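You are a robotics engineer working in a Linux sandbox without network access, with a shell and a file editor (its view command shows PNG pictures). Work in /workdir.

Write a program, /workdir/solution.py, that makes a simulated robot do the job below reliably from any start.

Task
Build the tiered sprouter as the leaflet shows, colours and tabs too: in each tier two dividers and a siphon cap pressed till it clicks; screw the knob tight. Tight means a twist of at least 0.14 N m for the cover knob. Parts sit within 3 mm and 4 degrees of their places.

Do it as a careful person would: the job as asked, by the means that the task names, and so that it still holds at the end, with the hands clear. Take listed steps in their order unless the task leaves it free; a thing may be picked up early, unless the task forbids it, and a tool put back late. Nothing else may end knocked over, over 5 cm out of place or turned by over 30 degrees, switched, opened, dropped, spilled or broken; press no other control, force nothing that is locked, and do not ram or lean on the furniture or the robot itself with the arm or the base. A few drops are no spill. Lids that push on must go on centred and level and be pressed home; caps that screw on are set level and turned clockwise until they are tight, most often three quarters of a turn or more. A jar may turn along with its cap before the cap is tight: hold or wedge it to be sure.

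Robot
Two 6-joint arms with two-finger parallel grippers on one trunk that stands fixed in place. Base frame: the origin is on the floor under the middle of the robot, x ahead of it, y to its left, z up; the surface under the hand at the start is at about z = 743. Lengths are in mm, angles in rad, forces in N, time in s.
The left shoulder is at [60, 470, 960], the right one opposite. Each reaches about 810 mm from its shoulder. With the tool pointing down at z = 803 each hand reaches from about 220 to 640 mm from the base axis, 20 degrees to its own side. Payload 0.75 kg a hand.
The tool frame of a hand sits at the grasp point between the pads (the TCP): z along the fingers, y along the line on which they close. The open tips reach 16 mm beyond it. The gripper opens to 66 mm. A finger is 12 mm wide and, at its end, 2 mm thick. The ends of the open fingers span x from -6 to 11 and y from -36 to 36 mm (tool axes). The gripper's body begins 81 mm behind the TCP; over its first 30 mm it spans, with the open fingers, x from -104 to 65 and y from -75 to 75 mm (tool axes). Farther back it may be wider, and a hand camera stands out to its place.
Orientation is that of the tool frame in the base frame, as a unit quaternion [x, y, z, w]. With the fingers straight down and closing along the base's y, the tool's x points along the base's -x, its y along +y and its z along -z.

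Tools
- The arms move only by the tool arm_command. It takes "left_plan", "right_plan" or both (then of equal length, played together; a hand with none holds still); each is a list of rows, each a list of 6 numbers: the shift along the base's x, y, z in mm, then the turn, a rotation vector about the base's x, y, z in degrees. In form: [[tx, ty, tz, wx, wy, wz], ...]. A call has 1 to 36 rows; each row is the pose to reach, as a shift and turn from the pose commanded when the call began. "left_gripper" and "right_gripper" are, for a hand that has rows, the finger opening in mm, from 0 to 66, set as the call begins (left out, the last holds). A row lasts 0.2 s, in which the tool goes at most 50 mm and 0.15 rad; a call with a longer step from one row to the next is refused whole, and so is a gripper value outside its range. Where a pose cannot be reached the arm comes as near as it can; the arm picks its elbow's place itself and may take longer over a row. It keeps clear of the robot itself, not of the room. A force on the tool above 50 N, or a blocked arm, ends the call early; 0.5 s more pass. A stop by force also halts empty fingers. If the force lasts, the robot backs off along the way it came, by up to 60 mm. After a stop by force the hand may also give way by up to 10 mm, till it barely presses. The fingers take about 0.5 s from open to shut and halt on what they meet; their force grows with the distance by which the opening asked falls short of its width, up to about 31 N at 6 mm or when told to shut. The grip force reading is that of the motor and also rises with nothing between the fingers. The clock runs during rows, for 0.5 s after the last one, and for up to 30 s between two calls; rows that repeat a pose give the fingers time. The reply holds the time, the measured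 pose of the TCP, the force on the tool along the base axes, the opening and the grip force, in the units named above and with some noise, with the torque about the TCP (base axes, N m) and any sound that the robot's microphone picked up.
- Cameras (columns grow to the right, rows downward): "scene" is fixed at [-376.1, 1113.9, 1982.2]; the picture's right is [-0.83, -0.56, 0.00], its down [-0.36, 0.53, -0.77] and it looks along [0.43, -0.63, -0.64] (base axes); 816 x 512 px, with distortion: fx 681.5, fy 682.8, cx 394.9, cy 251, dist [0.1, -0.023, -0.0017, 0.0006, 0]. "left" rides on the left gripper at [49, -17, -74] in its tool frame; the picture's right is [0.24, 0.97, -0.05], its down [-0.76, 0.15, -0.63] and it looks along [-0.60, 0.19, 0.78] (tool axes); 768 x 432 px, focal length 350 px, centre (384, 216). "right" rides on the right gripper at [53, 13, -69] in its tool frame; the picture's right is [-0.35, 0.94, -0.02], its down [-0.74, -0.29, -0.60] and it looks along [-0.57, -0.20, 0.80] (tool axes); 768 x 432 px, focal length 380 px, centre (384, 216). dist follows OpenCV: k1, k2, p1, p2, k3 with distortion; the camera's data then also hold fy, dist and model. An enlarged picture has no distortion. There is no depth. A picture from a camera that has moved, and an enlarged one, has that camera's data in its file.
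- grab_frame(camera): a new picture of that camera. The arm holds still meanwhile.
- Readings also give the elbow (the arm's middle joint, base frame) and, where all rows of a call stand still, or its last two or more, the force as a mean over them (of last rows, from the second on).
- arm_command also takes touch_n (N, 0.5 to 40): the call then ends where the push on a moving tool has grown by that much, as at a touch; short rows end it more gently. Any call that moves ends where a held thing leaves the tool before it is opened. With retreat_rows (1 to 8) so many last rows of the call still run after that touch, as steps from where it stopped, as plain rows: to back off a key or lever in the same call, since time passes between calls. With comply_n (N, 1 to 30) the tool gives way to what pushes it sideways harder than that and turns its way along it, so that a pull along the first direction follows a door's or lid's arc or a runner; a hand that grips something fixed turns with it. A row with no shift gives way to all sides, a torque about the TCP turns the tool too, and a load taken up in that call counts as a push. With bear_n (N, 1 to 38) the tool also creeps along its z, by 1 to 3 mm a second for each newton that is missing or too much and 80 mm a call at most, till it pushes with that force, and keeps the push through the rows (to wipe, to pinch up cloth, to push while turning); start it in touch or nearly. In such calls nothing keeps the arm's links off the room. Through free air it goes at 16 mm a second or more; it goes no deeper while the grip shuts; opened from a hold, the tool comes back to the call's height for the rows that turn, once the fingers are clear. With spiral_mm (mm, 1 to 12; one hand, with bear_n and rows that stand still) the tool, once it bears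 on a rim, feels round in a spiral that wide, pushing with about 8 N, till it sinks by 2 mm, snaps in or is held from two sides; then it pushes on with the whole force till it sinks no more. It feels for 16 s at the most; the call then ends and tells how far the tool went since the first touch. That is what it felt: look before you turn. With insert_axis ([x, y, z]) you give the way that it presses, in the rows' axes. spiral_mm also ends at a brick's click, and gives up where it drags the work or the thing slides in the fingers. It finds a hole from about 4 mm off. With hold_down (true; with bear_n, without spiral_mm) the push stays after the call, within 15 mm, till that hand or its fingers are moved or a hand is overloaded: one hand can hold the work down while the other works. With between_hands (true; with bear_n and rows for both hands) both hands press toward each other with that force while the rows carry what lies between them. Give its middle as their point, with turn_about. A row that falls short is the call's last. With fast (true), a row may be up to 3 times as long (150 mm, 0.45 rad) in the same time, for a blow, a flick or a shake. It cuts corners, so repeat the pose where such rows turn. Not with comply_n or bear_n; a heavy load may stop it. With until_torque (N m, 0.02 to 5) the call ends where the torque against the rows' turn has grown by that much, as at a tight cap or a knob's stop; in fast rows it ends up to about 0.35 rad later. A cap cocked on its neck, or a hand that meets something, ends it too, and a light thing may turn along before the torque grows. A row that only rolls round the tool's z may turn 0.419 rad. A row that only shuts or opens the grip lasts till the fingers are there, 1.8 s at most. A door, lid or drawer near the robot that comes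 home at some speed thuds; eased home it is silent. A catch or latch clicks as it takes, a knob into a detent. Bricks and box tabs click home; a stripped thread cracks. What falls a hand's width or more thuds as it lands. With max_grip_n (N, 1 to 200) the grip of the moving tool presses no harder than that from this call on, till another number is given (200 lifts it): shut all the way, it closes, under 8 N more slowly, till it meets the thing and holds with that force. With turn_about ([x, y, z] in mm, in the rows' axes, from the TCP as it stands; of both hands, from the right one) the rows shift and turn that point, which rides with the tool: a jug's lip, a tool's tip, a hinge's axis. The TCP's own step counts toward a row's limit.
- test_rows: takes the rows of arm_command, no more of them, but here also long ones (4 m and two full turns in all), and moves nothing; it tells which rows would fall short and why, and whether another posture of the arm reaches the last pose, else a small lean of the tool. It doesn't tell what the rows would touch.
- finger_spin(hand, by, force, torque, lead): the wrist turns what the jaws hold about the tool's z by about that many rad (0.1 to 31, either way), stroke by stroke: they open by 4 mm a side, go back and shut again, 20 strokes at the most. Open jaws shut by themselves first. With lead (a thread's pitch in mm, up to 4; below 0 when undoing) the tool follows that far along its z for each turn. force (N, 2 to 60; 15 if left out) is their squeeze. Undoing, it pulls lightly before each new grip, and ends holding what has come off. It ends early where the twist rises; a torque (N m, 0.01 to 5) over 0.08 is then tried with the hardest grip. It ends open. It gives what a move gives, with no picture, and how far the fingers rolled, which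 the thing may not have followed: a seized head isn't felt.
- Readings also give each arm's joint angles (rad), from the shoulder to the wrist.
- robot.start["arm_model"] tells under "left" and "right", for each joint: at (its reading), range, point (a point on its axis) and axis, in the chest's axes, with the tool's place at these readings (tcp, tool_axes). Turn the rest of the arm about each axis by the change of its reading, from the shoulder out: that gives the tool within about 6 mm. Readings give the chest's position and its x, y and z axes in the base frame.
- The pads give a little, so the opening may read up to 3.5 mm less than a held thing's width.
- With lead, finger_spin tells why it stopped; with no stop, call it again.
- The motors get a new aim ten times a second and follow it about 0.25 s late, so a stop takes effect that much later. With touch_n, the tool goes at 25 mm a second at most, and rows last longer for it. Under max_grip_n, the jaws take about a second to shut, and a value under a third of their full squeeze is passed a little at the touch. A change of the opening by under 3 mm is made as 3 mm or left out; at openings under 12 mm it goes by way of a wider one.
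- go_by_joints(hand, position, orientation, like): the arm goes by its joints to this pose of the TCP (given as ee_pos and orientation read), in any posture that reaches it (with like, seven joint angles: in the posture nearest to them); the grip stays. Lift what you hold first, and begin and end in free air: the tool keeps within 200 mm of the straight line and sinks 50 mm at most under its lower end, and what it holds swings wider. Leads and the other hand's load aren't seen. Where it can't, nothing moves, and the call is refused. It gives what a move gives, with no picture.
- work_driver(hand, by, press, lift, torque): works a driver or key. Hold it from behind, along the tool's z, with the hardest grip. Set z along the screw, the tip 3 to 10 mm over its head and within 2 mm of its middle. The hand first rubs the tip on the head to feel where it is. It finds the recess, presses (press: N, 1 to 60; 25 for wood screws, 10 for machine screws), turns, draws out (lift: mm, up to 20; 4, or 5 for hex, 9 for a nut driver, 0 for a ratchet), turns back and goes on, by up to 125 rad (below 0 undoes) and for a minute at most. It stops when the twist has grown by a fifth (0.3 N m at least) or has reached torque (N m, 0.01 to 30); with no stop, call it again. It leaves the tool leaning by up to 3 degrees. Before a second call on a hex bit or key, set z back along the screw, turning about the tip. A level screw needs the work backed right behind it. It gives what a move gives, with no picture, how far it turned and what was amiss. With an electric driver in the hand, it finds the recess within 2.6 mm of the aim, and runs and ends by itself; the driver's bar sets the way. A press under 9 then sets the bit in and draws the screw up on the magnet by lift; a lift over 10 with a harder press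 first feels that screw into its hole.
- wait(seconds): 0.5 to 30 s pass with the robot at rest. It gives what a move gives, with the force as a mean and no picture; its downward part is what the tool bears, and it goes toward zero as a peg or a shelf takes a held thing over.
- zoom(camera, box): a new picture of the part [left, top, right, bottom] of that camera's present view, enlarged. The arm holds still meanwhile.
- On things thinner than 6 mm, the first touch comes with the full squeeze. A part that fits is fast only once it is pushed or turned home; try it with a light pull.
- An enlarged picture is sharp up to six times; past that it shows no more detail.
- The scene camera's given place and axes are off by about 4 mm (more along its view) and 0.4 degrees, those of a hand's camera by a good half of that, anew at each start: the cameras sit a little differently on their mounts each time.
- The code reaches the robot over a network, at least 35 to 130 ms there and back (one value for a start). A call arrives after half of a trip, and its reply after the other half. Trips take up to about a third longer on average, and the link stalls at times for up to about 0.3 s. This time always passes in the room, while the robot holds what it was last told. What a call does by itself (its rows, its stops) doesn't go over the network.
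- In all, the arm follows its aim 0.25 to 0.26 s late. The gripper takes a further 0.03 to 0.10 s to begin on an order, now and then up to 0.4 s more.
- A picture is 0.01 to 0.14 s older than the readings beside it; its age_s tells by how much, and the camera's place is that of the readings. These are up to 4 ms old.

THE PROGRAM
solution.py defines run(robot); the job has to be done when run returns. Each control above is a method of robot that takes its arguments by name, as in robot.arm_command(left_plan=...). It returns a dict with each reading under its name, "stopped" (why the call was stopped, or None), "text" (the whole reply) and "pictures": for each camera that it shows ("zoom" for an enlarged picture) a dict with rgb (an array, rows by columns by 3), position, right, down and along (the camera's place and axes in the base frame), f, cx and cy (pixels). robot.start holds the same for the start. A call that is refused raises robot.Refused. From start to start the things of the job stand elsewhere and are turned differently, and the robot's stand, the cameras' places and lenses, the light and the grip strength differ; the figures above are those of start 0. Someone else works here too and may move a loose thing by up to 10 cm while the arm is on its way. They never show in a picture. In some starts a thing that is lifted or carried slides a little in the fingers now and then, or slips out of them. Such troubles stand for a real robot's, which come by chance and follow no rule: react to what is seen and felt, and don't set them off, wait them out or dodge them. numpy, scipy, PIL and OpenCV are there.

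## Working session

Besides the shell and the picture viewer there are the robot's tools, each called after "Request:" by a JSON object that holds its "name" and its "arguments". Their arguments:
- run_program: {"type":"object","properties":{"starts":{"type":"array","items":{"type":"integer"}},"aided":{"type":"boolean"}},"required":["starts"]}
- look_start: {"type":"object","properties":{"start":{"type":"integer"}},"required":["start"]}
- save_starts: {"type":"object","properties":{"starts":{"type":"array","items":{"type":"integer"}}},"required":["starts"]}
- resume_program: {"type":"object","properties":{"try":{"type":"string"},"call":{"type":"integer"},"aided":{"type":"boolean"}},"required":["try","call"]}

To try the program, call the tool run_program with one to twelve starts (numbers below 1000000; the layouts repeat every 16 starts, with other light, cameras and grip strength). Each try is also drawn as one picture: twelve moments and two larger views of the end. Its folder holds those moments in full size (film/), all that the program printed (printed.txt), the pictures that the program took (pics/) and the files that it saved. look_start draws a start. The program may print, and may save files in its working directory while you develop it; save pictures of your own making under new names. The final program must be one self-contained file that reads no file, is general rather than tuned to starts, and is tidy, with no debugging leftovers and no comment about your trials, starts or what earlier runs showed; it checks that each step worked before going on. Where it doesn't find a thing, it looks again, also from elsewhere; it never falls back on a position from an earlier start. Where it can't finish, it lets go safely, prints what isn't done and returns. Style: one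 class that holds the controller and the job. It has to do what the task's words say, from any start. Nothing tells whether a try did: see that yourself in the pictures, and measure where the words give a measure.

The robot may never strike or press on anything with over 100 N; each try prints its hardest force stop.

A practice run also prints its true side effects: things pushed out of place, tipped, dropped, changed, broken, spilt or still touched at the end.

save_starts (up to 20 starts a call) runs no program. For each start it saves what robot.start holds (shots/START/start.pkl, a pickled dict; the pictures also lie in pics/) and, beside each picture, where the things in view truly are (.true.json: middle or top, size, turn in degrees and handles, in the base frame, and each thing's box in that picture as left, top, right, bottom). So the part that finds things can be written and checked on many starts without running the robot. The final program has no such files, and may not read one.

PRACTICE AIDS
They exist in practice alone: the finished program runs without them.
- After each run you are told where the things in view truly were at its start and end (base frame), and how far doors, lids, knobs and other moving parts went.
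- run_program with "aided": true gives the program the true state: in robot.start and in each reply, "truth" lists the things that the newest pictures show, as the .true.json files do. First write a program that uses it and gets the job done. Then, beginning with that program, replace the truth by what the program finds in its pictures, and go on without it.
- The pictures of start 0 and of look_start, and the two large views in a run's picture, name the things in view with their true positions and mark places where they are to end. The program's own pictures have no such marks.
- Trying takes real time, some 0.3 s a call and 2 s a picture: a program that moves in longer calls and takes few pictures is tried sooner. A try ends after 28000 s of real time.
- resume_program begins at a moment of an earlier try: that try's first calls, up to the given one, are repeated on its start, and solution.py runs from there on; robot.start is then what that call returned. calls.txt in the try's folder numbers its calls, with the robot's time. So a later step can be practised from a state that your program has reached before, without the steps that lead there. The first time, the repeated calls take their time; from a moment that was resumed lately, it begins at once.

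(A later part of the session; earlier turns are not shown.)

```bash
cd /workdir; cat dev/p3.py dev/p4.py
```

```text
    # ------------------------------------------------------------ moving

    def read(self, reply):
        """Takes in a reply's readings. The farther a hand has moved, the less is known of its remaining error."""
        self.reply = reply
        self.sounds += str(reply.get('heard') or '')
        for arm in self.arms:
            joints = np.delete(reply[f'{arm.name}_joint angles'], 2) * SENSES[arm.name]
            frames = links(arm.shoulder, joints)
            slopes = tool_slopes(frames)[:3]
            miss = reply[f'{arm.name}_ee_pos'] - frames[-1][:3, 3]
            joints += slopes.T @ np.linalg.solve(slopes @ slopes.T + 2e4 * np.eye(3), miss)
            if arm.joints is not None:
                kept = np.exp(-norm((joints - arm.joints) * (2, 2, 1.5, 1, 1, .5)))
                self.state[arm.at] *= kept
                self.covariance[arm.at] *= kept
                self.covariance[:, arm.at] *= kept
                self.covariance[arm.at, arm.at] += (1 - kept ** 2) * (self.doubt * WANDER) ** 2
            arm.joints, arm.load = joints, levers(frames)
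            arm.width, arm.force = reply[f'{arm.name}_width'], np.array(reply[f'{arm.name}_force'])
            for side, finger in arm.fingers.items():
                finger.home = shift(y=side * arm.width / 2)

    def other(self, arm):
        return self.right if arm is self.left else self.left

    def solve(self, arm, poses):
        """The joint readings at which the tool truly has the poses, and the strain of that (infinite: impossible)."""
        offsets, sag, stand = np.split(self.state[arm.errors], [6, 12])
        joints, stretch = joints_for(arm.shoulder + stand, poses @ inv(nudged(arm.home, self.state[arm.at])))
        joints = joints - offsets - sag * levers(links(arm.shoulder, joints))
        room = np.minimum(joints - LOWEST_JOINTS, HIGHEST_JOINTS - joints).min(-1)
        strain = 2.5 * ramp(stretch, STRETCH - 28, STRETCH) ** 2 + ramp(room, .25, 0) ** 2 + .02 * joints[..., 5] ** 2
        return joints, np.where((stretch < STRETCH) & (room > 0), strain, np.inf)

    def tool_at(self, arm, joints):
        """The tool's true poses at these joint readings."""
        offsets, sag, stand = np.split(self.state[arm.errors], [6, 12])
        true = joints + offsets + sag * levers(links(arm.shoulder, joints))
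        return links(arm.shoulder + stand, true)[-1] @ nudged(arm.home, self.state[arm.at])

    def send(self, arm, aims, **options):
        """Commands a row for each set of joint angles, with more between them where a step would be too long.

        A stop leaves both arms commanded to about where they are, and a row that falls short does so to this arm; the
        next free move shows how far off that is.
        """
        rows = []
        for start, end in zip([arm.aim, *aims], aims):
            poses = links(arm.shoulder, np.linspace(start, end, int(abs(end - start).max() / .17) + 2))[-1]
            steps = np.array([change_between(*pair) for pair in zip(poses, poses[1:])])
            count = len(steps) * max(norm(steps[:, :3], axis=1).max() / 48, norm(steps[:, 3:], axis=1).max() / .145)
            rows += list(np.linspace(start, end, int(count) + 2)[1:])
        for first in range(0, len(rows), 36):
            chunk = np.array([arm.aim, *rows[first:first + 36]])
            origin, *poses = links(arm.shoulder, chunk)[-1]
            plan = [(change_between(origin, pose) * np.repeat([1, 180 / pi], 3)).tolist() for pose in poses]
            self.read(self.robot.arm_command(**{f'{arm.name}_plan': plan}, **options))
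            arm.aim = chunk[-1]
            if self.reply['stopped'] or 'out of reach' in self.reply['text']:
                for one in self.arms if self.reply['stopped'] else [arm]:
                    one.aim, one.adrift = one.joints.copy(), True
                return False
        return True

    def go_by_joints(self, arm, joints):
        """Moves the arm in a way that leaves it with a commanded pose that is known exactly."""
        pose = links(arm.shoulder, joints)[-1]
        self.read(self.robot.go_by_joints(hand=arm.name, position=pose[:3, 3].tolist(),
                                          orientation=Rotation.from_matrix(pose[:3, :3]).as_quat().tolist(),
                                          like=np.insert(joints * SENSES[arm.name], 2, 0).tolist()))
        arm.aim, arm.adrift = joints, False

    def follow(self, arm, waypoints, pace=1., opening=None, free=True):
        """Goes through joint readings, commanding each joint as far off as its sag and friction need.

        The pace is a share of the top speed. A move that is free of contact refines what is known of the friction.
        """
        path = np.array([arm.joints, *waypoints])
        poses = links(arm.shoulder, path)[-1]
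        steps = [change_between(start, end) for start, end in zip(poses, poses[1:])]
        spans = [max(norm(step[:3]) / 44, norm(step[3:]) / .135, abs(change).max() / .16, 1e-3)
                 for step, change in zip(steps, np.diff(path, axis=0))]
        marks = np.r_[0, np.cumsum(spans)]
        times, speed = [marks[-1]], .05
        while times[-1] > speed:
            times.append(times[-1] - speed)
            speed = min(2.6 * speed, pace)
        times = np.array([0, *times[::-1]])
        rows = np.transpose([np.interp(times, marks, joint) for joint in path.T])
        legs = np.diff(path, axis=0)[np.clip(np.searchsorted(marks, times) - 1, 0, len(steps) - 1)]
        lag, aims = arm.joints - arm.aim, []
        for row, leg, up, down in zip(rows, legs, *(resting_lags(arm.shoulder, rows) + arm.bias[:, None])):
            lag = np.select([leg > 1e-9, leg < -1e-9], [up, down], np.clip(lag, .8 * up + .2 * down, .2 * up + .8 * down))
            aims.append(row - lag)
        options = {}
        if opening is not None and opening != arm.opening:
            arm.opening, options = opening, {f'{arm.name}_gripper': float(opening), 'max_grip_n': 200}
        finished = self.send(arm, [*aims, aims[-1]], **options)
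        miss = arm.joints - path[-1]
        free = free and finished and norm(arm.force) < 16
        if free and (arm.adrift or (abs(miss).max() > .05 and arm.held is not self.base)):
            arm.aim, arm.adrift = arm.aim + miss, True
        elif free and abs(miss).max() < .04:
            moved = np.array([legs[-1] > 1e-9, legs[-1] < -1e-9])
            arm.bias = np.clip(arm.bias + (.5 * moved + .15 * moved[::-1]) * miss, -.02, .02)
        return finished

    def economical(self, arm, pose):
        """Joint readings for a pose, leaving still those joints whose coarse steps would do more harm than good."""
        joints = self.solve(arm, pose)[0]
        slopes = tool_slopes(links(arm.shoulder, joints)) / np.array([.3, .3, 1., .008, .008, .005])[:, None]
        best = (np.inf, None)
        for moving in np.indices((2,) * 6).reshape(6, -1).T.astype(bool):
            change = np.zeros(6)
            change[moving] = np.linalg.lstsq(slopes[:, moving], slopes @ (joints - arm.joints), rcond=None)[0]
            cost = ((slopes @ (joints - arm.joints - change)) ** 2).sum() + ((.0011 * slopes[:, moving]) ** 2).sum()
            best = min(best, (cost, change), key=lambda choice: choice[0])
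        return arm.joints + best[1]

    def glide(self, arm, pose, pace=.35, tries=1, tolerance=.5, **options):
        """A short straight move, repeated till the tool is over the place to within the tolerance."""
        for attempt in range(tries):
            miss = change_between(self.pose(arm), pose)
            joints = self.economical(arm, pose)
            close = norm(miss[:2]) < tolerance and abs(miss[Z]) < 3 * tolerance and norm(miss[3:]) < .03 * tolerance
            if attempt and (close or (joints == arm.joints).all()):
                break
            if abs(joints - arm.joints).max() < .8:
                self.follow(arm, [joints], pace, **options)
            if self.reply['stopped']:
                break

    def grip(self, arm, opening, force=200):
        arm.opening = opening
        return self.send(arm, [arm.aim] * (2 if force == 200 else 6), max_grip_n=force,
                         **{f'{arm.name}_gripper': float(opening)})

    def sink(self, arm, depth):
        """Lowers the tool by the shoulder alone, which doesn't thrust it aside when it meets something."""
        slope = tool_slopes(links(arm.shoulder, arm.joints))[Z, 1]
        return self.follow(arm, [arm.joints - (0, depth / slope, 0, 0, 0, 0)], .05, free=False)

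    def bear(self, arm, push, easing=.6):
        """Bends the joints' springs so that the tool, which touches something, reads so many N down and less sideways."""
        lacking = ((0, 0, push) - arm.force) * (easing, easing, 1)
        bend = -lacking @ tool_slopes(links(arm.shoulder, arm.joints))[:3] / STIFFNESS
        return self.send(arm, arm.aim + np.outer((.5, 1, 1, 1, 1), bend))

    def stir(self, arm, radius, toward):
        """Commands the tool, wagging a little, once round a small circle whose middle drifts by a shift."""
        joints, angles = [0, 1, 4], np.r_[around(8), 0]
        slopes = tool_slopes(links(arm.shoulder, arm.joints))[:3, joints]
        bends = np.zeros((len(angles) + 3, 6))
        bends[:, joints] = np.outer(ramp(np.arange(len(bends)), -1, 4), np.linalg.solve(slopes, toward))
        bends[:-3, 0] += radius * np.cos(angles) / norm(slopes[:, 0])
        bends[:-3, 4] += .7 * radius * np.sin(angles) / HAND
        bends[:-3, 5] += radius * np.sin(2 * angles) / 150
        return self.send(arm, arm.aim + bends)

    def beyond(self, points, *more):
        """How far points lie beyond the area over which the parts are spread, widened to take in some more corners."""
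        corners = [apply(self.placing(t), t.model.corners)[:, :2] for t in self.known() if t.parent not in self.arms]
        corners = np.vstack([self.area, *corners])
        self.area = corners[ConvexHull(corners).vertices]
        sides = ConvexHull(np.vstack([self.area, *more])).equations
        return (points[..., :2] @ sides[:, :2].T + sides[:, 2]).max(-1)

    @staticmethod
    def distance_to(mask, points):
        """How far points lie from the cells of the ground map that the mask marks."""
        distances = MAP_CELL * (np.minimum(cv2.distanceTransform((~mask).astype('u1'), cv2.DIST_L2, 5), 500) - .5)
        cells = np.clip(np.rint((points[..., :2] - MAP_LOW) / MAP_CELL), 0, np.array(mask.shape) - 1).astype(int)
        return distances[cells[..., X], cells[..., Y]]

    def clearance(self, arm, poses, opening, load=None, but=None):
        """For each tool pose: the room round the fingers and their load, under them, round the rest of the arm, and
        toward the other hand."""
        spheres = hand_spheres(opening, arm.camera.home)
        if load:
            held = apply(inv(self.pose(arm)) @ self.placing(load), load.model.corners)
            pairs = np.random.default_rng(0).integers(len(held), size=(2, 150))
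            spheres = np.vstack([spheres, np.pad(np.vstack([held, held[pairs].mean(0)]), ((0, 0), (0, 1)))])
        forearm = apply(links(arm.shoulder, joints_for(arm.shoulder, poses)[0])[3], block((-70, -140), (0,), (0,)))
        points, radii = np.hstack([apply(poses, spheres[:, :3]), forearm]), np.r_[spheres[:, 3], 32, 32]
        height = points[..., Z] - self.level(self.table)
        beside = np.where(height < 6, self.distance_to(self.ground_votes.argmax(0) == BOARD, points), np.inf)
        room = np.where(radii > 0, height - 9, beside)
        outside = self.beyond(points, FORECOURT) - 15
        room = np.minimum(room, np.where(outside > -radii, np.maximum(.45 * height - .9 * outside, height - 290), np.inf))
        pedestal = (abs(points - arm.shoulder * (1, 1, 0)) - (108, 74, 892)).max(-1)
        room = np.min([room, pedestal, np.maximum(points[..., X] - 177, points[..., Z] - 837)], 0)
        reaching_in = but is self.fallen
        for thing in self.known():
            if thing is not load and thing is not but:
                near = norm(points - self.middle(thing), axis=-1) < 1.1 * thing.model.radius + radii + 40
                gaps = gap_to(thing.model, apply(inv(self.placing(thing)), points[near]), not (thing.fitted or reaching_in))
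                room[near] = np.minimum(room[near], gaps * self.size())
        room -= radii
        other, apart = self.other(arm), np.inf
        body = np.vstack([hand_spheres(0, other.camera.home)[:9], [0, 0, -25, 35 + other.width / 2]])
        for pose in [] if but else [self.pose(other), *other.bound_for]:
            gaps = norm(points[..., None, :] - apply(pose, body[:, :3]), axis=-1) - body[:, 3] - 15
            apart = np.minimum(apart, (gaps.min(-1) - radii).min(-1))
        return Record(fingers=room[:, radii == 0].min(-1), under=height[:, radii == 0].min(-1) - 12,
                      body=room[:, radii > 0].min(-1), apart=apart)

    def route(self, arm, pose, opening):
        """The lowest way to a pose that clears everything, or else the best one. The heavy base is kept low."""
        start, goal = self.pose(arm), self.solve(arm, pose)[0]
        lifts = [0] if arm.held is self.base else [0, 20, 40, 65, 95, 130, 170, 220, 280]
        best = Record(lack=np.inf)
        for z in np.add(min(start[Z, 3], pose[Z, 3]), lifts):
            lifted = [self.solve(arm, shift(z=z - end[Z, 3]) @ end)[0] for end in (start, pose) if z > end[Z, 3] + 5]
            waypoints = np.clip([*lifted, goal], LOWEST_JOINTS - .05, HIGHEST_JOINTS + .02)
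            steps = np.vstack([np.linspace(a, b, int(abs(b - a).max() / .04) + 2)
                               for a, b in zip([arm.joints, *waypoints], waypoints)])
            poses = self.tool_at(arm, steps)
            room = self.clearance(arm, poses, max(arm.width, opening or 0), arm.held)
            rooms = np.array([room.fingers, room.under, room.body, room.apart])
            out, back = (norm(poses[:, :2, 3] - poses[end, :2, 3], axis=1) + 60 * norm(steps[:, 3:] - steps[end, 3:], axis=1)
                         for end in (0, -1))
            wanted = np.minimum(np.minimum(rooms[:, :1] + .4 * out, rooms[:, -1:] + .4 * back) - 3, 22)
            lacks = np.maximum(wanted - rooms, 0).max(1)
            if lacks @ (4, 4, 4, 1) < best.lack - 4:
                best = Record(lack=lacks @ (4, 4, 4, 1), waypoints=waypoints, hindered=lacks[-1] > 15)
            if best.lack < 4:
                break
        return best

    def travel(self, arm, pose, opening=None):
        """Goes to a pose through free air; the other hand makes way if it has to. False if the load is lost."""
        other, arm.parked = self.other(arm), False
        for attempt in range(3):
            route = self.route(arm, pose, opening)
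            if (attempt or route.hindered or route.lack > 40) and not (other.parked or other.held):
                self.park(other)
                route = self.route(arm, pose, opening)
            goal = route.waypoints[-1]
            finished = self.follow(arm, route.waypoints, .5 if arm.held is self.base else 1, opening)
            if not self.reply['stopped'] and (finished or attempt == 2 or abs(arm.joints - goal).max() < .2):
                for joints in (goal, arm.joints):
                    with suppress(self.robot.Refused):
                        if arm.adrift:
                            self.go_by_joints(arm, joints - np.mean(resting_lags(arm.shoulder, joints), 0))
                return True
            if arm.held:
                self.grip(arm, 0)
                if not self.holding(arm.move):
                    return False
            self.glide(arm, shift(z=40) @ self.pose(arm))
        raise RuntimeError(f'the {arm.name} arm is blocked')

    def vantage(self, arm, point, distance, elevation, bearing=None, details=None):
        """A free pose from which the arm's camera sees the point between the fingers, or None.

        The details are points that the other hand should not hide when it gets to where it is bound for.
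        """
        bearings, elevations, stretches = np.meshgrid(around(36), elevation + np.array([0, -7, 7, -14, 14, -25]),
                                                      (1, 1.2, 1.5))
        poses = (shift(*point) @ turn(Z, bearings) @ turn(Y, radians(elevations - 90)) @ DOWN
                 @ shift(z=-distance * stretches) @ inv(arm.gaze))
        joints, cost = self.solve(arm, poses)
        cost += abs(elevations - elevation) / 10 + 3 * (stretches - 1) + .6 * abs(joints - arm.joints).max(-1)
        if bearing is not None:
            swings = np.arccos(np.cos(bearings[..., None] - bearing)).min(-1)
            cost += 4 * swings if details is None else 2.5 * swings ** 2
        if details is not None:
            rays = unit(apply(poses, arm.camera.home[:3, 3])[..., None, :] - details)
            middles = apply(self.other(arm).bound_for[0], BULK[:, :3]) - details[:, None]
            gaps = norm(np.cross(rays[..., None, :], middles), axis=-1) - BULK[:, 3]
            cost += 5 * ramp(gaps.min(-1), 10, -5).mean(-1)
        order = np.argsort(cost, None)[:np.isfinite(cost).sum()]
        for batch in np.array_split(order, len(order) // 12 + 1):
            choices = poses.reshape(-1, 4, 4)[batch]
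            room = self.clearance(arm, choices, OPEN)
            for pose in choices[np.min([room.fingers, room.under, room.body, room.apart], 0) > 18]:
                return pose
        return None

    def view_from(self, arm, point, distance, elevation, bearing=None, details=None):
        pose = self.vantage(arm, point, distance, elevation, bearing, details)
        return pose is not None and self.travel(arm, pose, OPEN)

    def park(self, arm):
        """Takes the hand out of the way, to in front of its shoulder."""
        opening, arm.parked = None if arm.held else OPEN, True
        self.follow(arm, self.route(arm, shift(*arm.shoulder + (290, 0, 40)) @ DOWN, opening).waypoints, opening=opening)


    # ------------------------------------------------------------ finding the parts

    def begin(self):
        """Takes both hands to a known commanded pose over their own sides."""
        for arm in self.arms:
            pose = shift(*arm.shoulder) @ turn(Z, -.5 * np.sign(arm.shoulder[Y])) @ shift(290, 0, 45) @ DOWN
            self.go_by_joints(arm, joints_for(arm.shoulder, pose)[0])

    def nearest_arm(self, point):
        return self.left if point[Y] > 0 else self.right

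    @staticmethod
    def outward(arm, point):
        return np.arctan2(point[Y] - arm.shoulder[Y], point[X] - arm.shoulder[X])

    def get_bearings(self, view, things):
        """Corrects the camera's place by those of the things that are known and in view."""
        shares = {thing.name: self.sight(view, thing).share for thing in self.known(things)}
        found = []
        for thing in sorted(self.known(things), key=lambda t: (t.tone == 'white') * .3 - shares[t.name]):
            if shares[thing.name] > .5:
                if self.track(thing, [view], least=.72) or (not found and self.relocate(thing, view)):
                    found.append(thing)
                    if thing is not self.cover and not thing.fitted:
                        self.check_mark(thing, view)
        return found

    def scan(self, arm, wanted=()):
        """Takes a wide picture, gets its bearings from the known things in it, and looks for the wanted ones."""
        view = self.look(arm)
        if self.doubt > 1:
            self.album.append(view)
            for finger in arm.fingers.values():
                self.track(finger, [view])
        self.study(view, wanted)

    def study(self, view, wanted):
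        self.get_bearings(view, self.large)
        self.discover(view, wanted)
        if self.doubt == 1:
            self.map_ground(view)

    def search(self, things, places):
        """Looks over the table, place by place, till the things are known."""
        for place in places:
            if len(self.known(things)) == len(things):
                return True
            arm = self.nearest_arm(place)
            if self.view_from(arm, (*place, self.level(self.board)), 330, 68):
                self.scan(arm, things)
        return len(self.known(things)) == len(things)

    def check_mark(self, thing, view):
        """Adds the view's vote on which way round a thing is, by where its label, tab or notches are or are not."""
        against = np.zeros(2)
        for side, placing in enumerate(self.placing(thing) @ BOTH_WAYS):
            mark = apply(placing, LABEL if thing is self.base else NOTCHES if thing is self.fallen else TAB)
            seen, spread = self.in_sight(view, mark), np.linalg.eigvalsh(np.cov(project(view, mark)[0].T)).min()
            if thing.model is TIER:
                against[side] = (spread > 7) * np.mean(seen * (1 - toned(view, mark, thing.tone)))
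            elif thing is self.fallen and seen.sum() > 3:
                levels = [tone_measures(colours_at(view, mark[seen] + aside * placing[:3, Y])[None], 'white')[1]
                          for aside in (-4, 4, -1, 0, 1)]
                against[side] = ramp(np.median(np.min(levels[:2], 0) - np.min(levels[2:], 0)), .12, .04)
            elif thing is self.base and spread > 35 and seen.mean() > .8:
                wall = apply(placing, BESIDE_LABEL)
                red, green, _ = np.log(np.median(colours_at(view, mark) + 3, 0) / np.median(colours_at(view, wall) + 3, 0))
                if self.in_sight(view, wall).mean() > .8:
                    against[[side, 1 - side]] += ramp(2 * green - 3 * red, .7, np.array([.4, 1]))
        if against.max() > .7 and against.min() < .45:
            thing.votes += against[1] - against[0]
            if thing.votes < 0:
                thing.home, thing.votes = thing.home @ BOTH_WAYS[1], -thing.votes
            thing.checked = thing.votes > 1.2

    def right_end_shown(self, view, pose):
        """Whether the view shows the knob's green top or its brass hub, as it should at this pose."""
        facing = unit(view.pose[:3, 3] - pose[:3, 3]) @ pose[:3, Z]
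        end = apply(self.placing(self.knob, pose), circle(6, KNOB.height * (facing > 0)))
        return abs(facing) < .5 or (toned(view, end, 'dark green').mean() > .3) == (facing > 0)

    def check_stance(self, thing, view):
        """Settles how a round thing lies, if one way explains a close view clearly better than all others."""
        near = self.middle(thing)
        poses = [self.pose(thing)]
        poses += [pose for stance in thing.model.stances[:2] for pose in self.spot(view, thing, stance, near, 22)[:1]]
        poses += [pose @ self.sized(thing.model.stances[2]) for pose in poses]
        if thing is self.knob:
            poses = [pose for pose in poses if self.right_end_shown(view, pose)]
        results = self.try_poses(thing, view, poses, least=.5)
        rivals = [result.score for result in results if result.pose[:3, Z] @ results[0].pose[:3, Z] < .9]
        thing.checked = bool(results) and results[0].score > max([.7, *rivals]) + .05
        return bool(results)

    def inspect(self, thing):
        """Looks at a thing from several sides till it is clear which way round it is."""
        near, is_round = self.nearest_arm(self.middle(thing)), thing.model.twins is None
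        for arm, swing in ((near, 0), (near, .9), (near, -.9), (self.other(near), 0), (near, 1.8), (self.other(near), .9)):
            point = self.middle(thing)
            bearing, elevation = self.outward(arm, point) + swing, 62
            if thing is self.base:
                across = self.pose(thing)[:3, Y] * np.sign(self.pose(thing)[:3, Y] @ (point - arm.shoulder))
                point, bearing, elevation = point - 58 * across, np.arctan2(across[Y], across[X]) + swing / 3, 45
            if self.view_from(arm, point, 260 if thing in self.large else 170, elevation, bearing):
                view = self.look(arm, [thing], 20)
                if is_round:
                    self.check_stance(thing, view)
                elif self.track(thing, [view]):
                    self.check_mark(thing, view)
            if thing.checked:
                return True
        self.lose(thing)
        return False

    def survey(self):
        """Finds all parts. Views of the large ones from several sides tell the parts' size and the arms' errors."""
        self.doubt = 4
        self.search(self.large, MIDDLE_PLACES + LEFT_PLACES + RIGHT_PLACES)
        for arm in self.arms:
            self.park(self.other(arm))
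            for thing in self.known(self.large):
                point = self.middle(thing)
                if thing is self.base or self.nearest_arm(point) is arm:
                    for swing, distance in ((-.9, 300), (.9, 250)):
                        if self.view_from(arm, point, distance, 60, self.outward(arm, point) + swing):
                            self.scan(arm, self.large)
            if self.view_from(arm, (330, 0, self.level(self.table)), 330, 65):
                self.scan(arm)
        latest = self.reply
        for self.doubt in (2, 1):
            for view in self.album:
                self.read(view.reply)
                self.study(view, ())
        self.read(latest)
        for arm in self.arms:
            arm.gains = arm.gains * colour_gains([view.rgb for view in self.album if view.arm is arm])
        self.album.clear()
        self.search(self.dividers, RIGHT_PLACES + MIDDLE_PLACES + LEFT_PLACES)
        self.search([*self.caps, self.knob], LEFT_PLACES + MIDDLE_PLACES + RIGHT_PLACES)

    def find(self, thing):
        """Looks for a thing that isn't known, first where it was last, and makes sure which way round it is."""
        if not thing.known and thing.missed < 2:
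            near = self.middle(thing)[:2]
            places = sorted(MIDDLE_PLACES + LEFT_PLACES + RIGHT_PLACES, key=lambda place: norm(place - near))
            thing.missed += not self.search([thing], [near] * thing.disturbed + places)
        return thing.known and (thing.checked or thing.model in (COVER, DIVIDER) or self.inspect(thing))

    def lose(self, thing):
        """The thing isn't where it was thought to be."""
        self.put(thing, self.table, self.pose(thing), (1, 1, 1, 0, 0, 0))
        thing.known, thing.checked, thing.votes, thing.disturbed = False, False, 0., True
```

```bash
cd /workdir; cat dev/p5.py
```

```text
    # ------------------------------------------------------------ choosing grips and places

    def holds(self, thing):
        """Ways to take a thing as it lies: tool poses in its frame, and the width that each spans."""
        model, pose = thing.model, self.pose(thing)
        if model.twins is not None or lean(pose) < .3:
            grips = self.sized(model.grips) @ shift(*-TIP)
            if thing.parent in self.arms:
                beside = apply(inv(self.pose(thing.parent)) @ pose @ grips, [TIP, (0, 0, -30)])[..., X] - TIP[X]
                grips = grips[abs(beside).min(1) > 40]
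            return grips, np.full(len(grips), model.across * self.size())
        tilts = np.arange(-45, 46, 7.5)
        heading = np.arctan2(pose[Y, Z], pose[X, Z])
        yaws = around(16 if lean(pose) > 2.8 else 4 if abs(lean(pose) - pi / 2) < .3 else 2)
        tips = shift((5 * abs(np.sin(radians(tilts))) - 6) * np.tan(radians(tilts))) @ pinches(shift(z=-6), tilts)
        grips = product(inv(pose) @ shift(*self.middle(thing)), turn(Z, heading + yaws), tips @ shift(*-TIP))
        return grips, np.where(abs(grips[:, Z, Y]) > .7, model.height, model.across) * self.size()

    @staticmethod
    def in_hand(thing, grips):
        """The grips, with a round thing's frame turned about its axis so that it lines up with the fingers."""
        if thing.model.twins is not None:
            return grips
        roll = np.where(abs(grips[:, Z, Y]) > .7, np.arctan2(grips[:, Y, Z], grips[:, X, Z]),
                        np.arctan2(-grips[:, X, Y], grips[:, Y, Y]))
        return turn(Z, -roll) @ grips

    def effort(self, arm, poses):
        """The cost of holding the tool at the poses and a little above them."""
        return ((self.solve(arm, poses)[1] + self.solve(arm, shift(z=45) @ poses)[1]) / 2 + 2 * (pi - lean(poses)) ** 2
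                + norm(poses[:, :2, 3] - arm.shoulder[:2], axis=1) / 500)

    def crowding(self, arm, poses, opening, thing):
        room = self.clearance(arm, poses, opening, but=thing)
        return (np.maximum(7 - room.fingers, 0) / 4) ** 3 + (np.maximum(16 - room.body, 0) / 8) ** 3

    def plan(self, thing, goals, costs=0., limit=25., but=None):
        """The cheapest way to carry the thing to one of the goal poses, with any free arm but one, or None.

        The more often a grip on the thing has failed, the more the choice varies.
        """
        takes, widths = self.holds(thing)
        grips, best = self.in_hand(thing, takes), Record(cost=limit, arm=None)
        gapes = widths + thing.model.gape - thing.model.across
        for arm, gape in [(arm, gape) for arm in self.arms if not arm.held and arm is not but for gape in set(gapes)]:
            taking = np.where(gapes == gape, self.effort(arm, self.pose(thing) @ takes), np.inf)
            taking += min(thing.fumbles, 3) * np.random.default_rng(thing.fumbles).random(len(takes))
            usable = np.flatnonzero(taking < best.cost)
            taking[usable] += self.crowding(arm, self.pose(thing) @ takes[usable], gape, thing)
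            usable = np.argsort(taking)[:min((taking < best.cost).sum(), 12000 // len(goals))]
            leaves = product(goals, grips[usable])
            totals = self.effort(arm, leaves) + (np.resize(costs, len(goals))[:, None] + taking[usable]).ravel()
            for batch in np.array_split(np.argsort(totals), len(totals) // 60 + 1):
                if not len(batch) or totals[batch[0]] >= best.cost:
                    break
                totals[batch] += self.crowding(arm, leaves[batch], gape, thing)
                if totals[batch].min() < best.cost:
                    goal, grip = divmod(batch[totals[batch].argmin()], len(usable))
                    best = Record(cost=totals[batch].min(), arm=arm, thing=thing, goal=goals[goal], gape=gape,
                                  take=takes[usable[grip]], grip=grips[usable[grip]], width=widths[usable[grip]])
        return best if best.arm else None

    def room_round(self, points, but):
        """How far points lie, seen from above, from all known things but one."""
        taken = np.zeros(CELLS.shape[:2], 'u1')
        for thing in self.known():
            if thing is not but:
                fill_hull(taken, ((apply(self.placing(thing), thing.model.corners)[:, :2] - MAP_LOW) / MAP_CELL)[:, ::-1], 1)
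        return self.distance_to(taken > 0, points)

    def evenness(self, points):
        """How far the bare table or the bare board reaches round the points."""
        return np.max([self.distance_to(self.ground_votes.argmax(0) != kind, points) for kind in (TABLE, BOARD)], 0)

    def free_spots(self, thing, arm):
        """A few places on even, bare ground in easy reach of the arm."""
        kinds, even = self.ground_votes.argmax(0), self.evenness(CELLS)
        cost = (6 * ramp(even, 30, 8) ** 2 + 3 * ramp(self.room_round(CELLS, thing), 90, 0) ** 2
                + 9 * ramp(self.beyond(CELLS), 0, 60) ** 2 + norm(CELLS - self.middle(thing)[:2], axis=2) / 400)
        reach = norm(CELLS - arm.shoulder[:2], axis=2)
        cost += ((reach - 390) / 130) ** 2
        cost[(even < 10) | (reach > 560)] = np.inf
        spots, costs = [], []
        while len(spots) < 5 and np.isfinite(cost).any():
            cell = np.unravel_index(cost.argmin(), cost.shape)
            spots.append(shift(*CELLS[cell], self.level(self.board if kinds[cell] == BOARD else self.table)))
            costs.append(cost[cell])
            cost[norm(CELLS - CELLS[cell], axis=2) < 45] = np.inf
        return np.reshape(spots, (-1, 4, 4)), np.array(costs)

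    def resting_places(self, thing, arm):
        """Poses in which to let a thing go on the ground, those into which it settles from them, and their costs."""
        spots, costs = self.free_spots(thing, arm)
        leans = radians([(0, 0), (-8, 0), (8, 0), (-16, 0), (16, 0), (-90, -90), (90, 90), (-105, -90), (105, 90)])
        leans = leans if thing.model.twins is None else leans[:1]
        goals, rests = (product(spots, turn(Z, around(12)), turn(Y, angles)) for angles in leans.T)
        for poses in (goals, rests):
            poses[:, Z, 3] += poses[:, Z, 3] - apply(self.placing(thing, poses), thing.model.corners)[..., Z].min(1)
        points = apply(self.placing(thing, rests), np.vstack([thing.model.corners * share for share in (.35, .7, 1)]))
        return goals, rests, (np.repeat(costs, 12 * len(leans)) + 15 * (lean(goals) - lean(rests)) ** 2
                              + 30 * ramp(self.room_round(points, thing).min(1), 20, 0)
                              + 10 * ramp(self.evenness(points).min(1), 10, 0))

    def site_cost(self, poses):
        """How awkward it would be for the arms to build on a base at these poses."""
        left, right = (norm(poses[:, :2, 3] - arm.shoulder[:2], axis=1) for arm in self.arms)
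        crosswise = abs((unit(poses[:, :2, 3] - self.right.shoulder[:2]) * poses[:, :2, X]).sum(1))
        rim = apply(self.placing(self.base, poses), np.vstack([rounded(78, 58, 6, 0)[::4], circle(58, 0, count=4)]))
        return ((np.maximum(left - 510, 0) / 35) ** 2 + 2 * ramp(left, 535, 550) + (np.maximum(right - 560, 0) / 70) ** 2
                + (np.maximum(right - 540, 0) * crosswise / 25) ** 2 + 12 * ramp(np.minimum(left, right), 530, 560) ** 2
                + 4 * ramp(self.room_round(rim, self.base).min(1), 35, 0) ** 2)

    def sites(self):
        """Poses for the base on bare table, and their costs."""
        here = self.pose(self.base)
        under = gap_to(BASE, apply(inv(self.placing(self.base)), np.dstack([CELLS, CELLS[..., 0] * 0 + here[Z, 3]]))) < 10
        blocked = (self.ground_votes.argmax(0) != TABLE) & ~under | (self.ground_votes.argmax(0) == BOARD) & ~under
        blocked = cv2.morphologyEx(blocked.astype('u1'), cv2.MORPH_OPEN, np.ones((5, 5))) > 0
        poses = product(shift(*np.meshgrid(np.arange(280, 520, 10), np.arange(-100, 130, 10)), here[Z, 3]),
                        turn(Z, around(24)))
        corners = apply(self.placing(self.base, poses), block(np.linspace(-78, 78, 9), np.linspace(-58, 58, 7), (0,)))
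        costs = (self.site_cost(poses) + 20 * ramp(self.distance_to(blocked, corners).min(1), 14, -2) ** 2
                 + 20 * ramp(self.beyond(poses[:, :3, 3]), -55, -20) ** 2
                 + norm(poses[:, :3, 3] - here[:3, 3], axis=1) / 200 + .3 * (1 - poses[:, :3, X] @ here[:3, X]))
        order = np.argsort(costs)[:40]
        return poses[order], costs[order]

    # ------------------------------------------------------------ handling

    def make_way(self, arm, pose):
        """Takes the other hand away if it is empty and near the pose."""
        other = self.other(arm)
        if not other.held and norm((apply(self.pose(other), (0, 0, -90)) - apply(pose, (0, 0, -90)))[:2]) < 200:
            self.park(other)

    def pick(self, move):
        """Takes the thing from the ground or the other hand. False if it has gone or isn't in the fingers."""
        arm, thing, giver = move.arm, move.thing, move.thing.parent
        pose = self.pose(thing) @ move.take
        up = unit((0, 0, 1) - pose[Z, Y] * pose[:3, Y])
        self.make_way(arm, pose)
        self.travel(arm, shift(*15 * up) @ pose @ shift(z=-42), OPEN)
        for height in (24, 0):
            seen = self.track(thing, [self.look(arm, [thing])], (1.5, 1.5, .3, 0, 0, .02), .55)
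            thing.doubted = bool(height) and not (seen or thing.doubted)
            if thing.doubted:
                self.lose(thing)
                return False
            self.glide(arm, shift(*height * up) @ self.pose(thing) @ move.take, tries=3, tolerance=.8, opening=move.gape)
        if norm((self.pose(thing) @ move.take - self.pose(arm))[:3, 3]) < 7:
            self.grip(arm, 0)
        if not max(.4 * move.width, move.width - 4) < arm.width < 1.05 * move.width + 2.8:
            self.grip(arm, move.gape)
            self.glide(arm, shift(*40 * up) @ self.pose(arm))
            thing.fumbles += 1
            self.lose(thing)
            return False
        arm.held, arm.move, move.origin, move.bias = thing, move, self.pose(thing), arm.bias.copy()
        self.put(thing, arm, self.pose(arm) @ inv(move.grip), thing.model.play, apply(self.pose(arm), TIP))
        if giver in self.arms:
            self.release(giver.move)
            giver.held = None
            self.glide(giver, self.pose(giver) @ shift(z=-50))
            self.park(giver)
        self.glide(arm, shift(z=25) @ self.pose(arm), tries=3, tolerance=4)
        return self.holding(move)

    def holding(self, move):
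        """Whether the thing is still between the fingers."""
        if move.arm.held and move.arm.width < .5 * move.width:
            move.arm.held = None
            self.lose(move.thing)
        return move.arm.held is not None

    def carrying(self, move, pose):
        """The tool's pose that gives the held thing this one, or as nearly as level as the arm can reach."""
        grip = inv(self.pose(move.thing)) @ self.pose(move.arm)
        swing = change_between(pose @ grip, pose @ move.grip) * (0, 0, 0, 1, 1, 1)
        poses = np.array([nudged(pose, share * swing) @ grip for share in np.linspace(0, 1, 9)])
        return poses[np.argmax(np.r_[np.isfinite(self.solve(move.arm, poses[:-1])[1]), True])]

    def let_go(self, move, parent, pose, deviations):
        arm = move.arm
        self.release(move)
        arm.held, arm.bias = None, move.bias
        self.put(move.thing, parent, pose, deviations)
        self.glide(arm, shift(z=45) @ self.pose(arm))

    def set_down(self, move, rest):
        """Puts the held thing on the ground at the goal, from where it settles into the resting pose."""
        arm, thing = move.arm, move.thing
        self.make_way(arm, self.carrying(move, move.goal))
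        self.travel(arm, self.carrying(move, shift(z=18) @ move.goal))
        if not self.holding(move):
            return False
        if thing.model not in (BASE, DIVIDER):
            self.track_held(thing, [self.look(arm, [thing])])
        self.glide(arm, self.carrying(move, shift(z=6) @ move.goal))
        self.glide(arm, self.carrying(move, shift(z=-1.5) @ move.goal), .1, free=False)
        level = np.inf
        while (move.goal @ move.grip)[Z, 3] + 4 < self.level(arm) < level - 2:
            level = self.level(arm)
            self.sink(arm, 4)
        surface, rise, _ = self.resting(thing)
        self.let_go(move, surface, rest, (3, 3, min(rise, 1.5), .005, .005, .05))
        self.anchor(thing, arm.camera)
        self.grip(arm, OPEN)
        if not self.track(thing, [self.look(arm, [thing])], least=.7):
            self.lose(thing)
        return thing.known

    def put_back(self, arm):
        """Sets what the arm holds down where it came from; a divider, whose rack is narrow, goes on bare ground."""
        if arm.held:
            move = arm.move
            move.goal = move.origin
            if move.thing.model is DIVIDER:
                goals, _, costs = self.resting_places(move.thing, arm)
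                costs += self.effort(arm, goals @ move.grip) + self.crowding(arm, goals @ move.grip, move.gape, move.thing)
                move.goal = goals[costs.argmin()]
            self.set_down(move, move.goal)

    def stand_by(self, move):
        """Puts the free hand where it sees the support and is out of the working hand's way."""
        watcher = self.other(move.arm)
        point = apply(self.placing(move.support), (0, 0, -15 if move.thing is self.knob else 30))
        self.make_way(watcher, shift(*point) @ DOWN)
        sweep = turn(Z, around(10 if move.thing is self.knob else 1))
        move.arm.bound_for = product(shift(z=(0, 45, 90)), self.over(move), sweep, move.grip)
        corners = move.thing.model.corners
        details = apply(self.placing(move.thing, self.over(move)), block(*np.linspace(corners.min(0), corners.max(0), 3).T))
        self.view_from(watcher, point, 310, 40, self.outward(watcher, point), details)
        move.arm.bound_for = []

    def watcher(self, move):
        """The free arm, back at its post if it had to make way."""
        if self.other(move.arm).parked:
            self.stand_by(move)
        return self.other(move.arm)

    def find_stack(self, move):
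        """Makes sure, before the working hand shades it, of where the stack stands."""
        watcher = self.watcher(move)
        for least, elevation, swing in ((.55, 55, 0), (.45, 65, .7), (.4, 50, -.7), (.35, 75, 0)):
            self.loosen(self.base, SKID)
            if self.track(move.support, [self.look(watcher, [move.support])], least=least):
                return
            point = self.middle(move.support)
            self.view_from(watcher, point, 380, elevation, self.outward(watcher, point) + swing)
            view, memory = self.look(watcher), self.remember(self.base)
            self.loosen(self.base, (40, 40, 0, 0, 0, .2))
            if not self.relocate(move.support, view, 140):
                self.recall(self.base, memory)
                self.loosen(self.base, 4 * SKID)
                self.track(move.support, [view])
            self.stand_by(move)
        raise RuntimeError(f'the {move.support.name} was not found again')

    def watch(self, move, touched=False):
        """Measures with both cameras how the thing stands to its support. False if it isn't seen."""
        views = [self.look(arm, [move.support, move.thing], 10) for arm in (self.watcher(move), move.arm)]
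        slack = 4 if touched else 1
        found = self.track_held(move.thing, views, slack) if move.arm.held else self.track(move.thing, views, least=.45)
        if found and move.support is not self.base:
            for slack in (.2 * slack, 3):
                self.loosen(self.base, slack * SKID)
                if self.track(move.support, views, least=.4):
                    break
        return found

    def over(self, move, height=0.):
        """The thing's pose at some height over its place."""
        return self.pose(move.support) @ shift(z=height * self.size()) @ move.place

    def misfit(self, move):
        """How far the thing is beside its place, how high over it its highest foot is, and how much it leans."""
        model, miss = move.thing.model, change_between(self.over(move), self.pose(move.thing))
        corners = apply(inv(self.over(move)) @ self.placing(move.thing), model.corners)
        return Record(aside=norm(miss[:2]) + (model.twins is not None) * model.radius * abs(miss[5]) / 2,
                      height=miss[Z] / self.size(), top=(corners[:, Z] / self.size() - model.corners[:, Z]).max(),
                      lean=norm(miss[3:5]))

    def steer(self, move, height, pace, aside=UPRIGHT, **options):
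        self.glide(move.arm, self.carrying(move, self.over(move, height) @ aside), pace, **options)

    def line_up(self, move, height, aside, touched):
        """Brings the held thing, by sight, level and to some height over its place. False if it is lost or stays askew."""
        for _ in range(3):
            self.steer(move, height, .2, aside, tries=2, tolerance=1)
            if not (self.holding(move) and self.watch(move, touched)):
                break
            if self.misfit(move).aside < 3 and self.misfit(move).lean < .03:
                break
        return self.holding(move) and self.misfit(move).lean < .08

    def close_in(self, move, gate, aside):
        """Brings the held thing, by the joint readings, to where sinking a little takes it through the gate."""
        slope = at_point(joint_twists(links(move.arm.shoulder, move.arm.joints)), self.over(move, gate)[:3, 3])[:3, 1]
        drift = slope[:2] / slope[Z]
        for step in range(7):
            miss = change_between(self.over(move, gate) @ aside, self.pose(move.thing))
            if step and norm(miss[:2] - drift * miss[Z]) + move.thing.model.radius * abs(miss[5]) / 2 < .45 + .05 * step:
                break
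            above = np.clip(miss[Z] - 1.2, 2, 5)
            self.glide(move.arm, self.carrying(move, shift(*drift * above, above) @ self.over(move, gate) @ aside), .1)

    def knob_caught(self, move):
        """Whether the held knob has caught on its thread: then the cover follows a light pull."""
        arm, start = move.arm, self.pose(move.arm)
        self.glide(arm, shift(z=4) @ start, .05, tries=2, tolerance=.6, free=False)
        lift, level, memory = self.level(arm) - start[Z, 3], self.level(self.cover), self.remember(self.cover)
        self.track(self.cover, [self.look(one, [self.cover]) for one in self.arms], (.7, .7, 4, .02, .02, .005), .4)
        rise = self.level(self.cover) - level
        self.recall(self.cover, memory)
        self.glide(arm, start, .05, free=False)
        return rise > max(lift / 2, 1)

    def is_past(self, move, gate):
        """Whether the held thing has got below the height at which its way is narrow."""
        if self.misfit(move).top < gate - 1 or move.thing is self.knob:
            self.watch(move, True)
        if move.thing is self.knob:
            return self.knob_caught(move) or self.misfit(move).top < gate - 3.5
        return self.misfit(move).top < gate - 1.8

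    def thread(self, move, gate, spread):
        """Tries, a little differently each time, to get the held thing through a narrow part of its way."""
        for attempt, aside in enumerate(shift(*spread * FEELERS.T)):
            if not self.line_up(move, gate + 6, aside, attempt > 0):
                return False
            self.close_in(move, gate, aside)
            self.sink(move.arm, self.misfit(move).height - gate + 5)
            for depth, radius in zip((3.3, 2.6, 2.6, 2.6), (*move.thing.model.stirs, 0)):
                if not self.holding(move):
                    return False
                if (self.misfit(move).height < gate - depth or not radius) and self.is_past(move, gate):
                    return True
                if radius:
                    back = (self.over(move) @ aside - self.pose(move.thing))[:2, 3]
                    self.stir(move.arm, radius, (*.7 * back, -.6))
        return False

    def lower(self, move, attempt):
        """Brings the held thing down to its place. Later attempts feel round more widely and need less to be seen."""
        gates, spread = move.thing.model.gates, SPREADS[attempt] * (1.6 if move.thing in self.large else 1)
        self.travel(move.arm, self.carrying(move, self.over(move, gates[0] + 22)))
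        if not (self.holding(move) and (self.watch(move) or attempt)):
            return False
        if not all(self.thread(move, gate, spread) for gate in gates):
            return False
        if move.thing is self.knob:
            return True
        self.steer(move, -1.5, .08, free=False)
        for push in (12, 17):
            if self.holding(move) and self.misfit(move).height > 2.5:
                self.bear(move.arm, push)
        return self.holding(move) and self.misfit(move).height < 3.2

    def snap(self, arm):
        """Pushes down harder and harder till a click is heard, or till the fingers slide."""
        level = self.level(arm)
        for push in (16, 23, 30, 36, 41):
            if not self.clicked() and not arm.adrift and self.level(arm) > level - 4:
                self.bear(arm, push)

    def clicked(self):
        return 'snap' in self.sounds or 'click' in self.sounds

    def approach(self, move):
        """Brings the handier hand, as upright as it can be, over a thing that stands in its place."""
        grips = self.holds(move.thing)[0]
        poses = self.over(move) @ grips
        costs = np.array([self.solve(arm, shift(z=12) @ poses)[1] + self.crowding(arm, poses, move.gape, move.thing)
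                          + 20 * (pi - lean(poses)) + (arm is not move.arm) for arm in self.arms])
        side, grip = np.unravel_index(costs.argmin(), costs.shape)
        changed, move.arm, move.grip = self.arms[side] is not move.arm, self.arms[side], grips[grip]
        if changed:
            self.stand_by(move)
        self.travel(move.arm, self.over(move, 45) @ move.grip, move.gape)

    def press(self, move, push):
        """Presses on a cap's bevel with both fingertips, which centre on it and drive it down as they close."""
        arm, pose = move.arm, self.over(move, 10.5) @ move.grip
        self.glide(arm, shift(z=8) @ pose, tries=2, tolerance=1, opening=22 * self.size())
        self.glide(arm, pose, .1, tries=4)
        self.grip(arm, 13 * self.size())
        self.sink(arm, 5)
        for force in (12, push):
            self.bear(arm, force)
        self.grip(arm, 9.5 * self.size())
        self.snap(arm)
        if arm.force[Z] > 14:
            self.bear(arm, 10)
        self.grip(arm, 14 * self.size())
        self.release(move)
        self.glide(arm, shift(z=35) @ pose)

    def click_home(self, move):
        """Presses the held cap, which is on its stem, till it clicks: in the grip, then from above."""
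        self.snap(move.arm)
        self.let_go(move, move.support, self.over(move), (.5, .5, .5, .008, .008, 0))
        for push in (15, 21, 27, 18, 31):
            if self.clicked():
                return True
            self.approach(move)
            self.find_stack(move)
            if not self.watch(move, True):
                self.lose(move.thing)
                return False
            self.press(move, push)
        return self.clicked()

    def watch_knob(self, move):
        """Measures the stack, which may have turned along, and the knob's height. False if the knob isn't seen."""
        views = [self.look(self.watcher(move), [*self.tiers, self.knob], 20), self.look(move.arm)]
        turning = np.eye(len(self.state))[self.base.at[5]]
        for slack, angle in ((.5, 0), (3, 0), (10, -.12), (10, -.3), (20, -.5), (20, -.7)):
            self.loosen(self.base, slack * SKID)
            if self.track(self.cover, views, (1.5, 1.5, .2, .002, .002, .01), guess=angle * turning):
                break
        for tier in self.tiers[::-1]:
            self.track(tier, views[:1], 1.5 * SKID, .4)
        return self.track(self.knob, views, (.1, .1, 1, 0, 0, 0), .5)

    def shear(self):
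        """The shift that would bring the cover straight over the lowest tier."""
        return (self.pose(self.tiers[0]) - self.pose(self.cover))[:3, 3] * (1, 1, 0)

    def take_knob(self, move, roll):
        """Grips the knob on its stud with the wrist at this roll, drawing it a little toward the base's middle."""
        arm, shear = move.arm, self.shear()
        pose = shift(*shear / max(2, norm(shear))) @ self.over(move, self.misfit(move).height) @ move.grip
        self.follow(arm, [np.r_[arm.joints[:5], roll]])
        self.glide(arm, pose @ turn(Z, roll - self.solve(arm, pose)[0][5]), tries=4, tolerance=.6)
        self.grip(arm, 0)

    def release(self, move):
        self.follow(move.arm, [move.arm.joints], free=False)
        self.grip(move.arm, move.gape)

    def roll(self, arm, angle):
        """Turns the wrist clockwise and returns the twist that is felt."""
        self.send(arm, [arm.aim + (0, 0, 0, 0, 0, angle)])
        return self.reply[f'{arm.name}_torque'][Z]

    def stroke(self, move, idle):
        """Turns the knob as far as the wrist goes, in short steps when its seat is near. True once it resists."""
        arm = move.arm
        step = 2 * ROLL / (3 if self.misfit(move).height > 2.8 else 24)
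        self.sink(arm, 1.5)
        for _ in range(round((ROLL - arm.joints[5]) / step)):
            if self.roll(arm, step) > idle + .06 and np.mean([self.roll(arm, .02) for _ in range(2)]) > idle + .05:
                return True
        return False

    def tighten(self, move, idle):
        """Twists the seated knob, and bears down if need be so that the stack does not turn along. True once tight."""
        arm, twists, level, width = move.arm, [0, 0], self.level(move.arm), move.arm.width
        for more in (0, 7, 0, 6, 6):
            if arm.joints[5] > ROLL or self.level(arm) < level - 6 or arm.width < width - 1:
                break
            if more:
                self.bear(arm, arm.force[Z] + more, 0)
            twists += [self.roll(arm, .04) - idle for _ in range(3)]
            if np.mean(twists[-3:]) > 1.5 * TIGHT:
                break
        return np.convolve(twists, np.ones(3) / 3).max() > 1.25 * TIGHT

    def straighten(self, move):
        """Takes up the play that the turning has left between the tiers."""
        for _ in range(3):
            if norm(self.shear()) > 1.3:
                self.take_knob(move, np.clip(move.arm.joints[5], -2, 2))
                self.watch_knob(move)
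                if norm(self.shear()) > 1:
                    self.glide(move.arm, shift(*self.shear()) @ self.pose(move.arm), .05, tries=2, free=False)
                self.release(move)
                self.watch_knob(move)

    def screw(self, move):
        """Lets go of the knob on its stud and screws it down, stroke by stroke. False if it has come off."""
        self.let_go(move, self.cover, self.over(move, 7), (.3, .3, 1.5, .01, .01, 0))
        self.approach(move)
        if pi - lean(move.grip) > .01:
            raise RuntimeError('the knob is too far away to be turned')
        arm, seen, tight, idle = move.arm, self.watch_knob(move), False, None
        for _ in range(14):
            if tight or not seen:
                break
            self.take_knob(move, -ROLL)
            idle = np.mean([self.roll(arm, .04) for _ in range(6)][1:]) if idle is None else idle
            tight = self.stroke(move, idle) and self.tighten(move, idle)
            self.release(move)
            seen = self.watch_knob(move)
        if tight:
            self.straighten(move)
        self.release(move)
        self.glide(arm, shift(z=45) @ self.pose(arm))
        if not (tight or seen):
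            self.lose(self.knob)
        elif not tight or self.misfit(move).height > 2.5:
            raise RuntimeError('the knob does not screw down tight')
        return tight

    def hold_aside(self, move):
        """Takes the held thing away from over the stack."""
        arm, point = move.arm, self.middle(move.support)
        if norm((self.middle(move.thing) - point)[:2]) < 130:
            clear = move.thing.model.gates[0] + 25
            self.glide(arm, shift(z=max(clear - self.misfit(move).height, 0)) @ self.pose(arm), .15)
            self.travel(arm, shift(*180 * unit((arm.shoulder - point)[:2])) @ self.over(move, clear) @ move.grip)

    def seat(self, move, attempt):
        """Sets the held thing into its place, or back on the ground if it won't go in. Tells whether it sits right."""
        arm, thing = move.arm, move.thing
        self.sounds = ''
        self.hold_aside(move)
        self.find_stack(move)
        if not (arm.held and self.lower(move, attempt)):
            if arm.held:
                self.hold_aside(move)
            self.put_back(arm)
            return False
        if thing is self.knob:
            return self.screw(move)
        if thing.model is CAP:
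            return self.click_home(move)
        self.let_go(move, move.support, self.pose(thing), (1, 1, 1.5, .02, .02, .01))
        self.grip(arm, OPEN)
        if not self.watch(move, True):
            self.view_from(arm, self.middle(thing), 250, 60)
            self.loosen(thing, (2, 2, 3, .05, .05, .03))
            if not self.watch(move, True):
                return False
        if self.misfit(move).aside > 6.5 or self.misfit(move).top > 4:
            return False
        aside = change_between(self.over(move), self.pose(thing)) * (.7, .7, 0, 0, 0, .7)
        self.put(thing, move.support, nudged(self.over(move), aside), (.7, .7, .2, .001, .001, .005))
        return True
```

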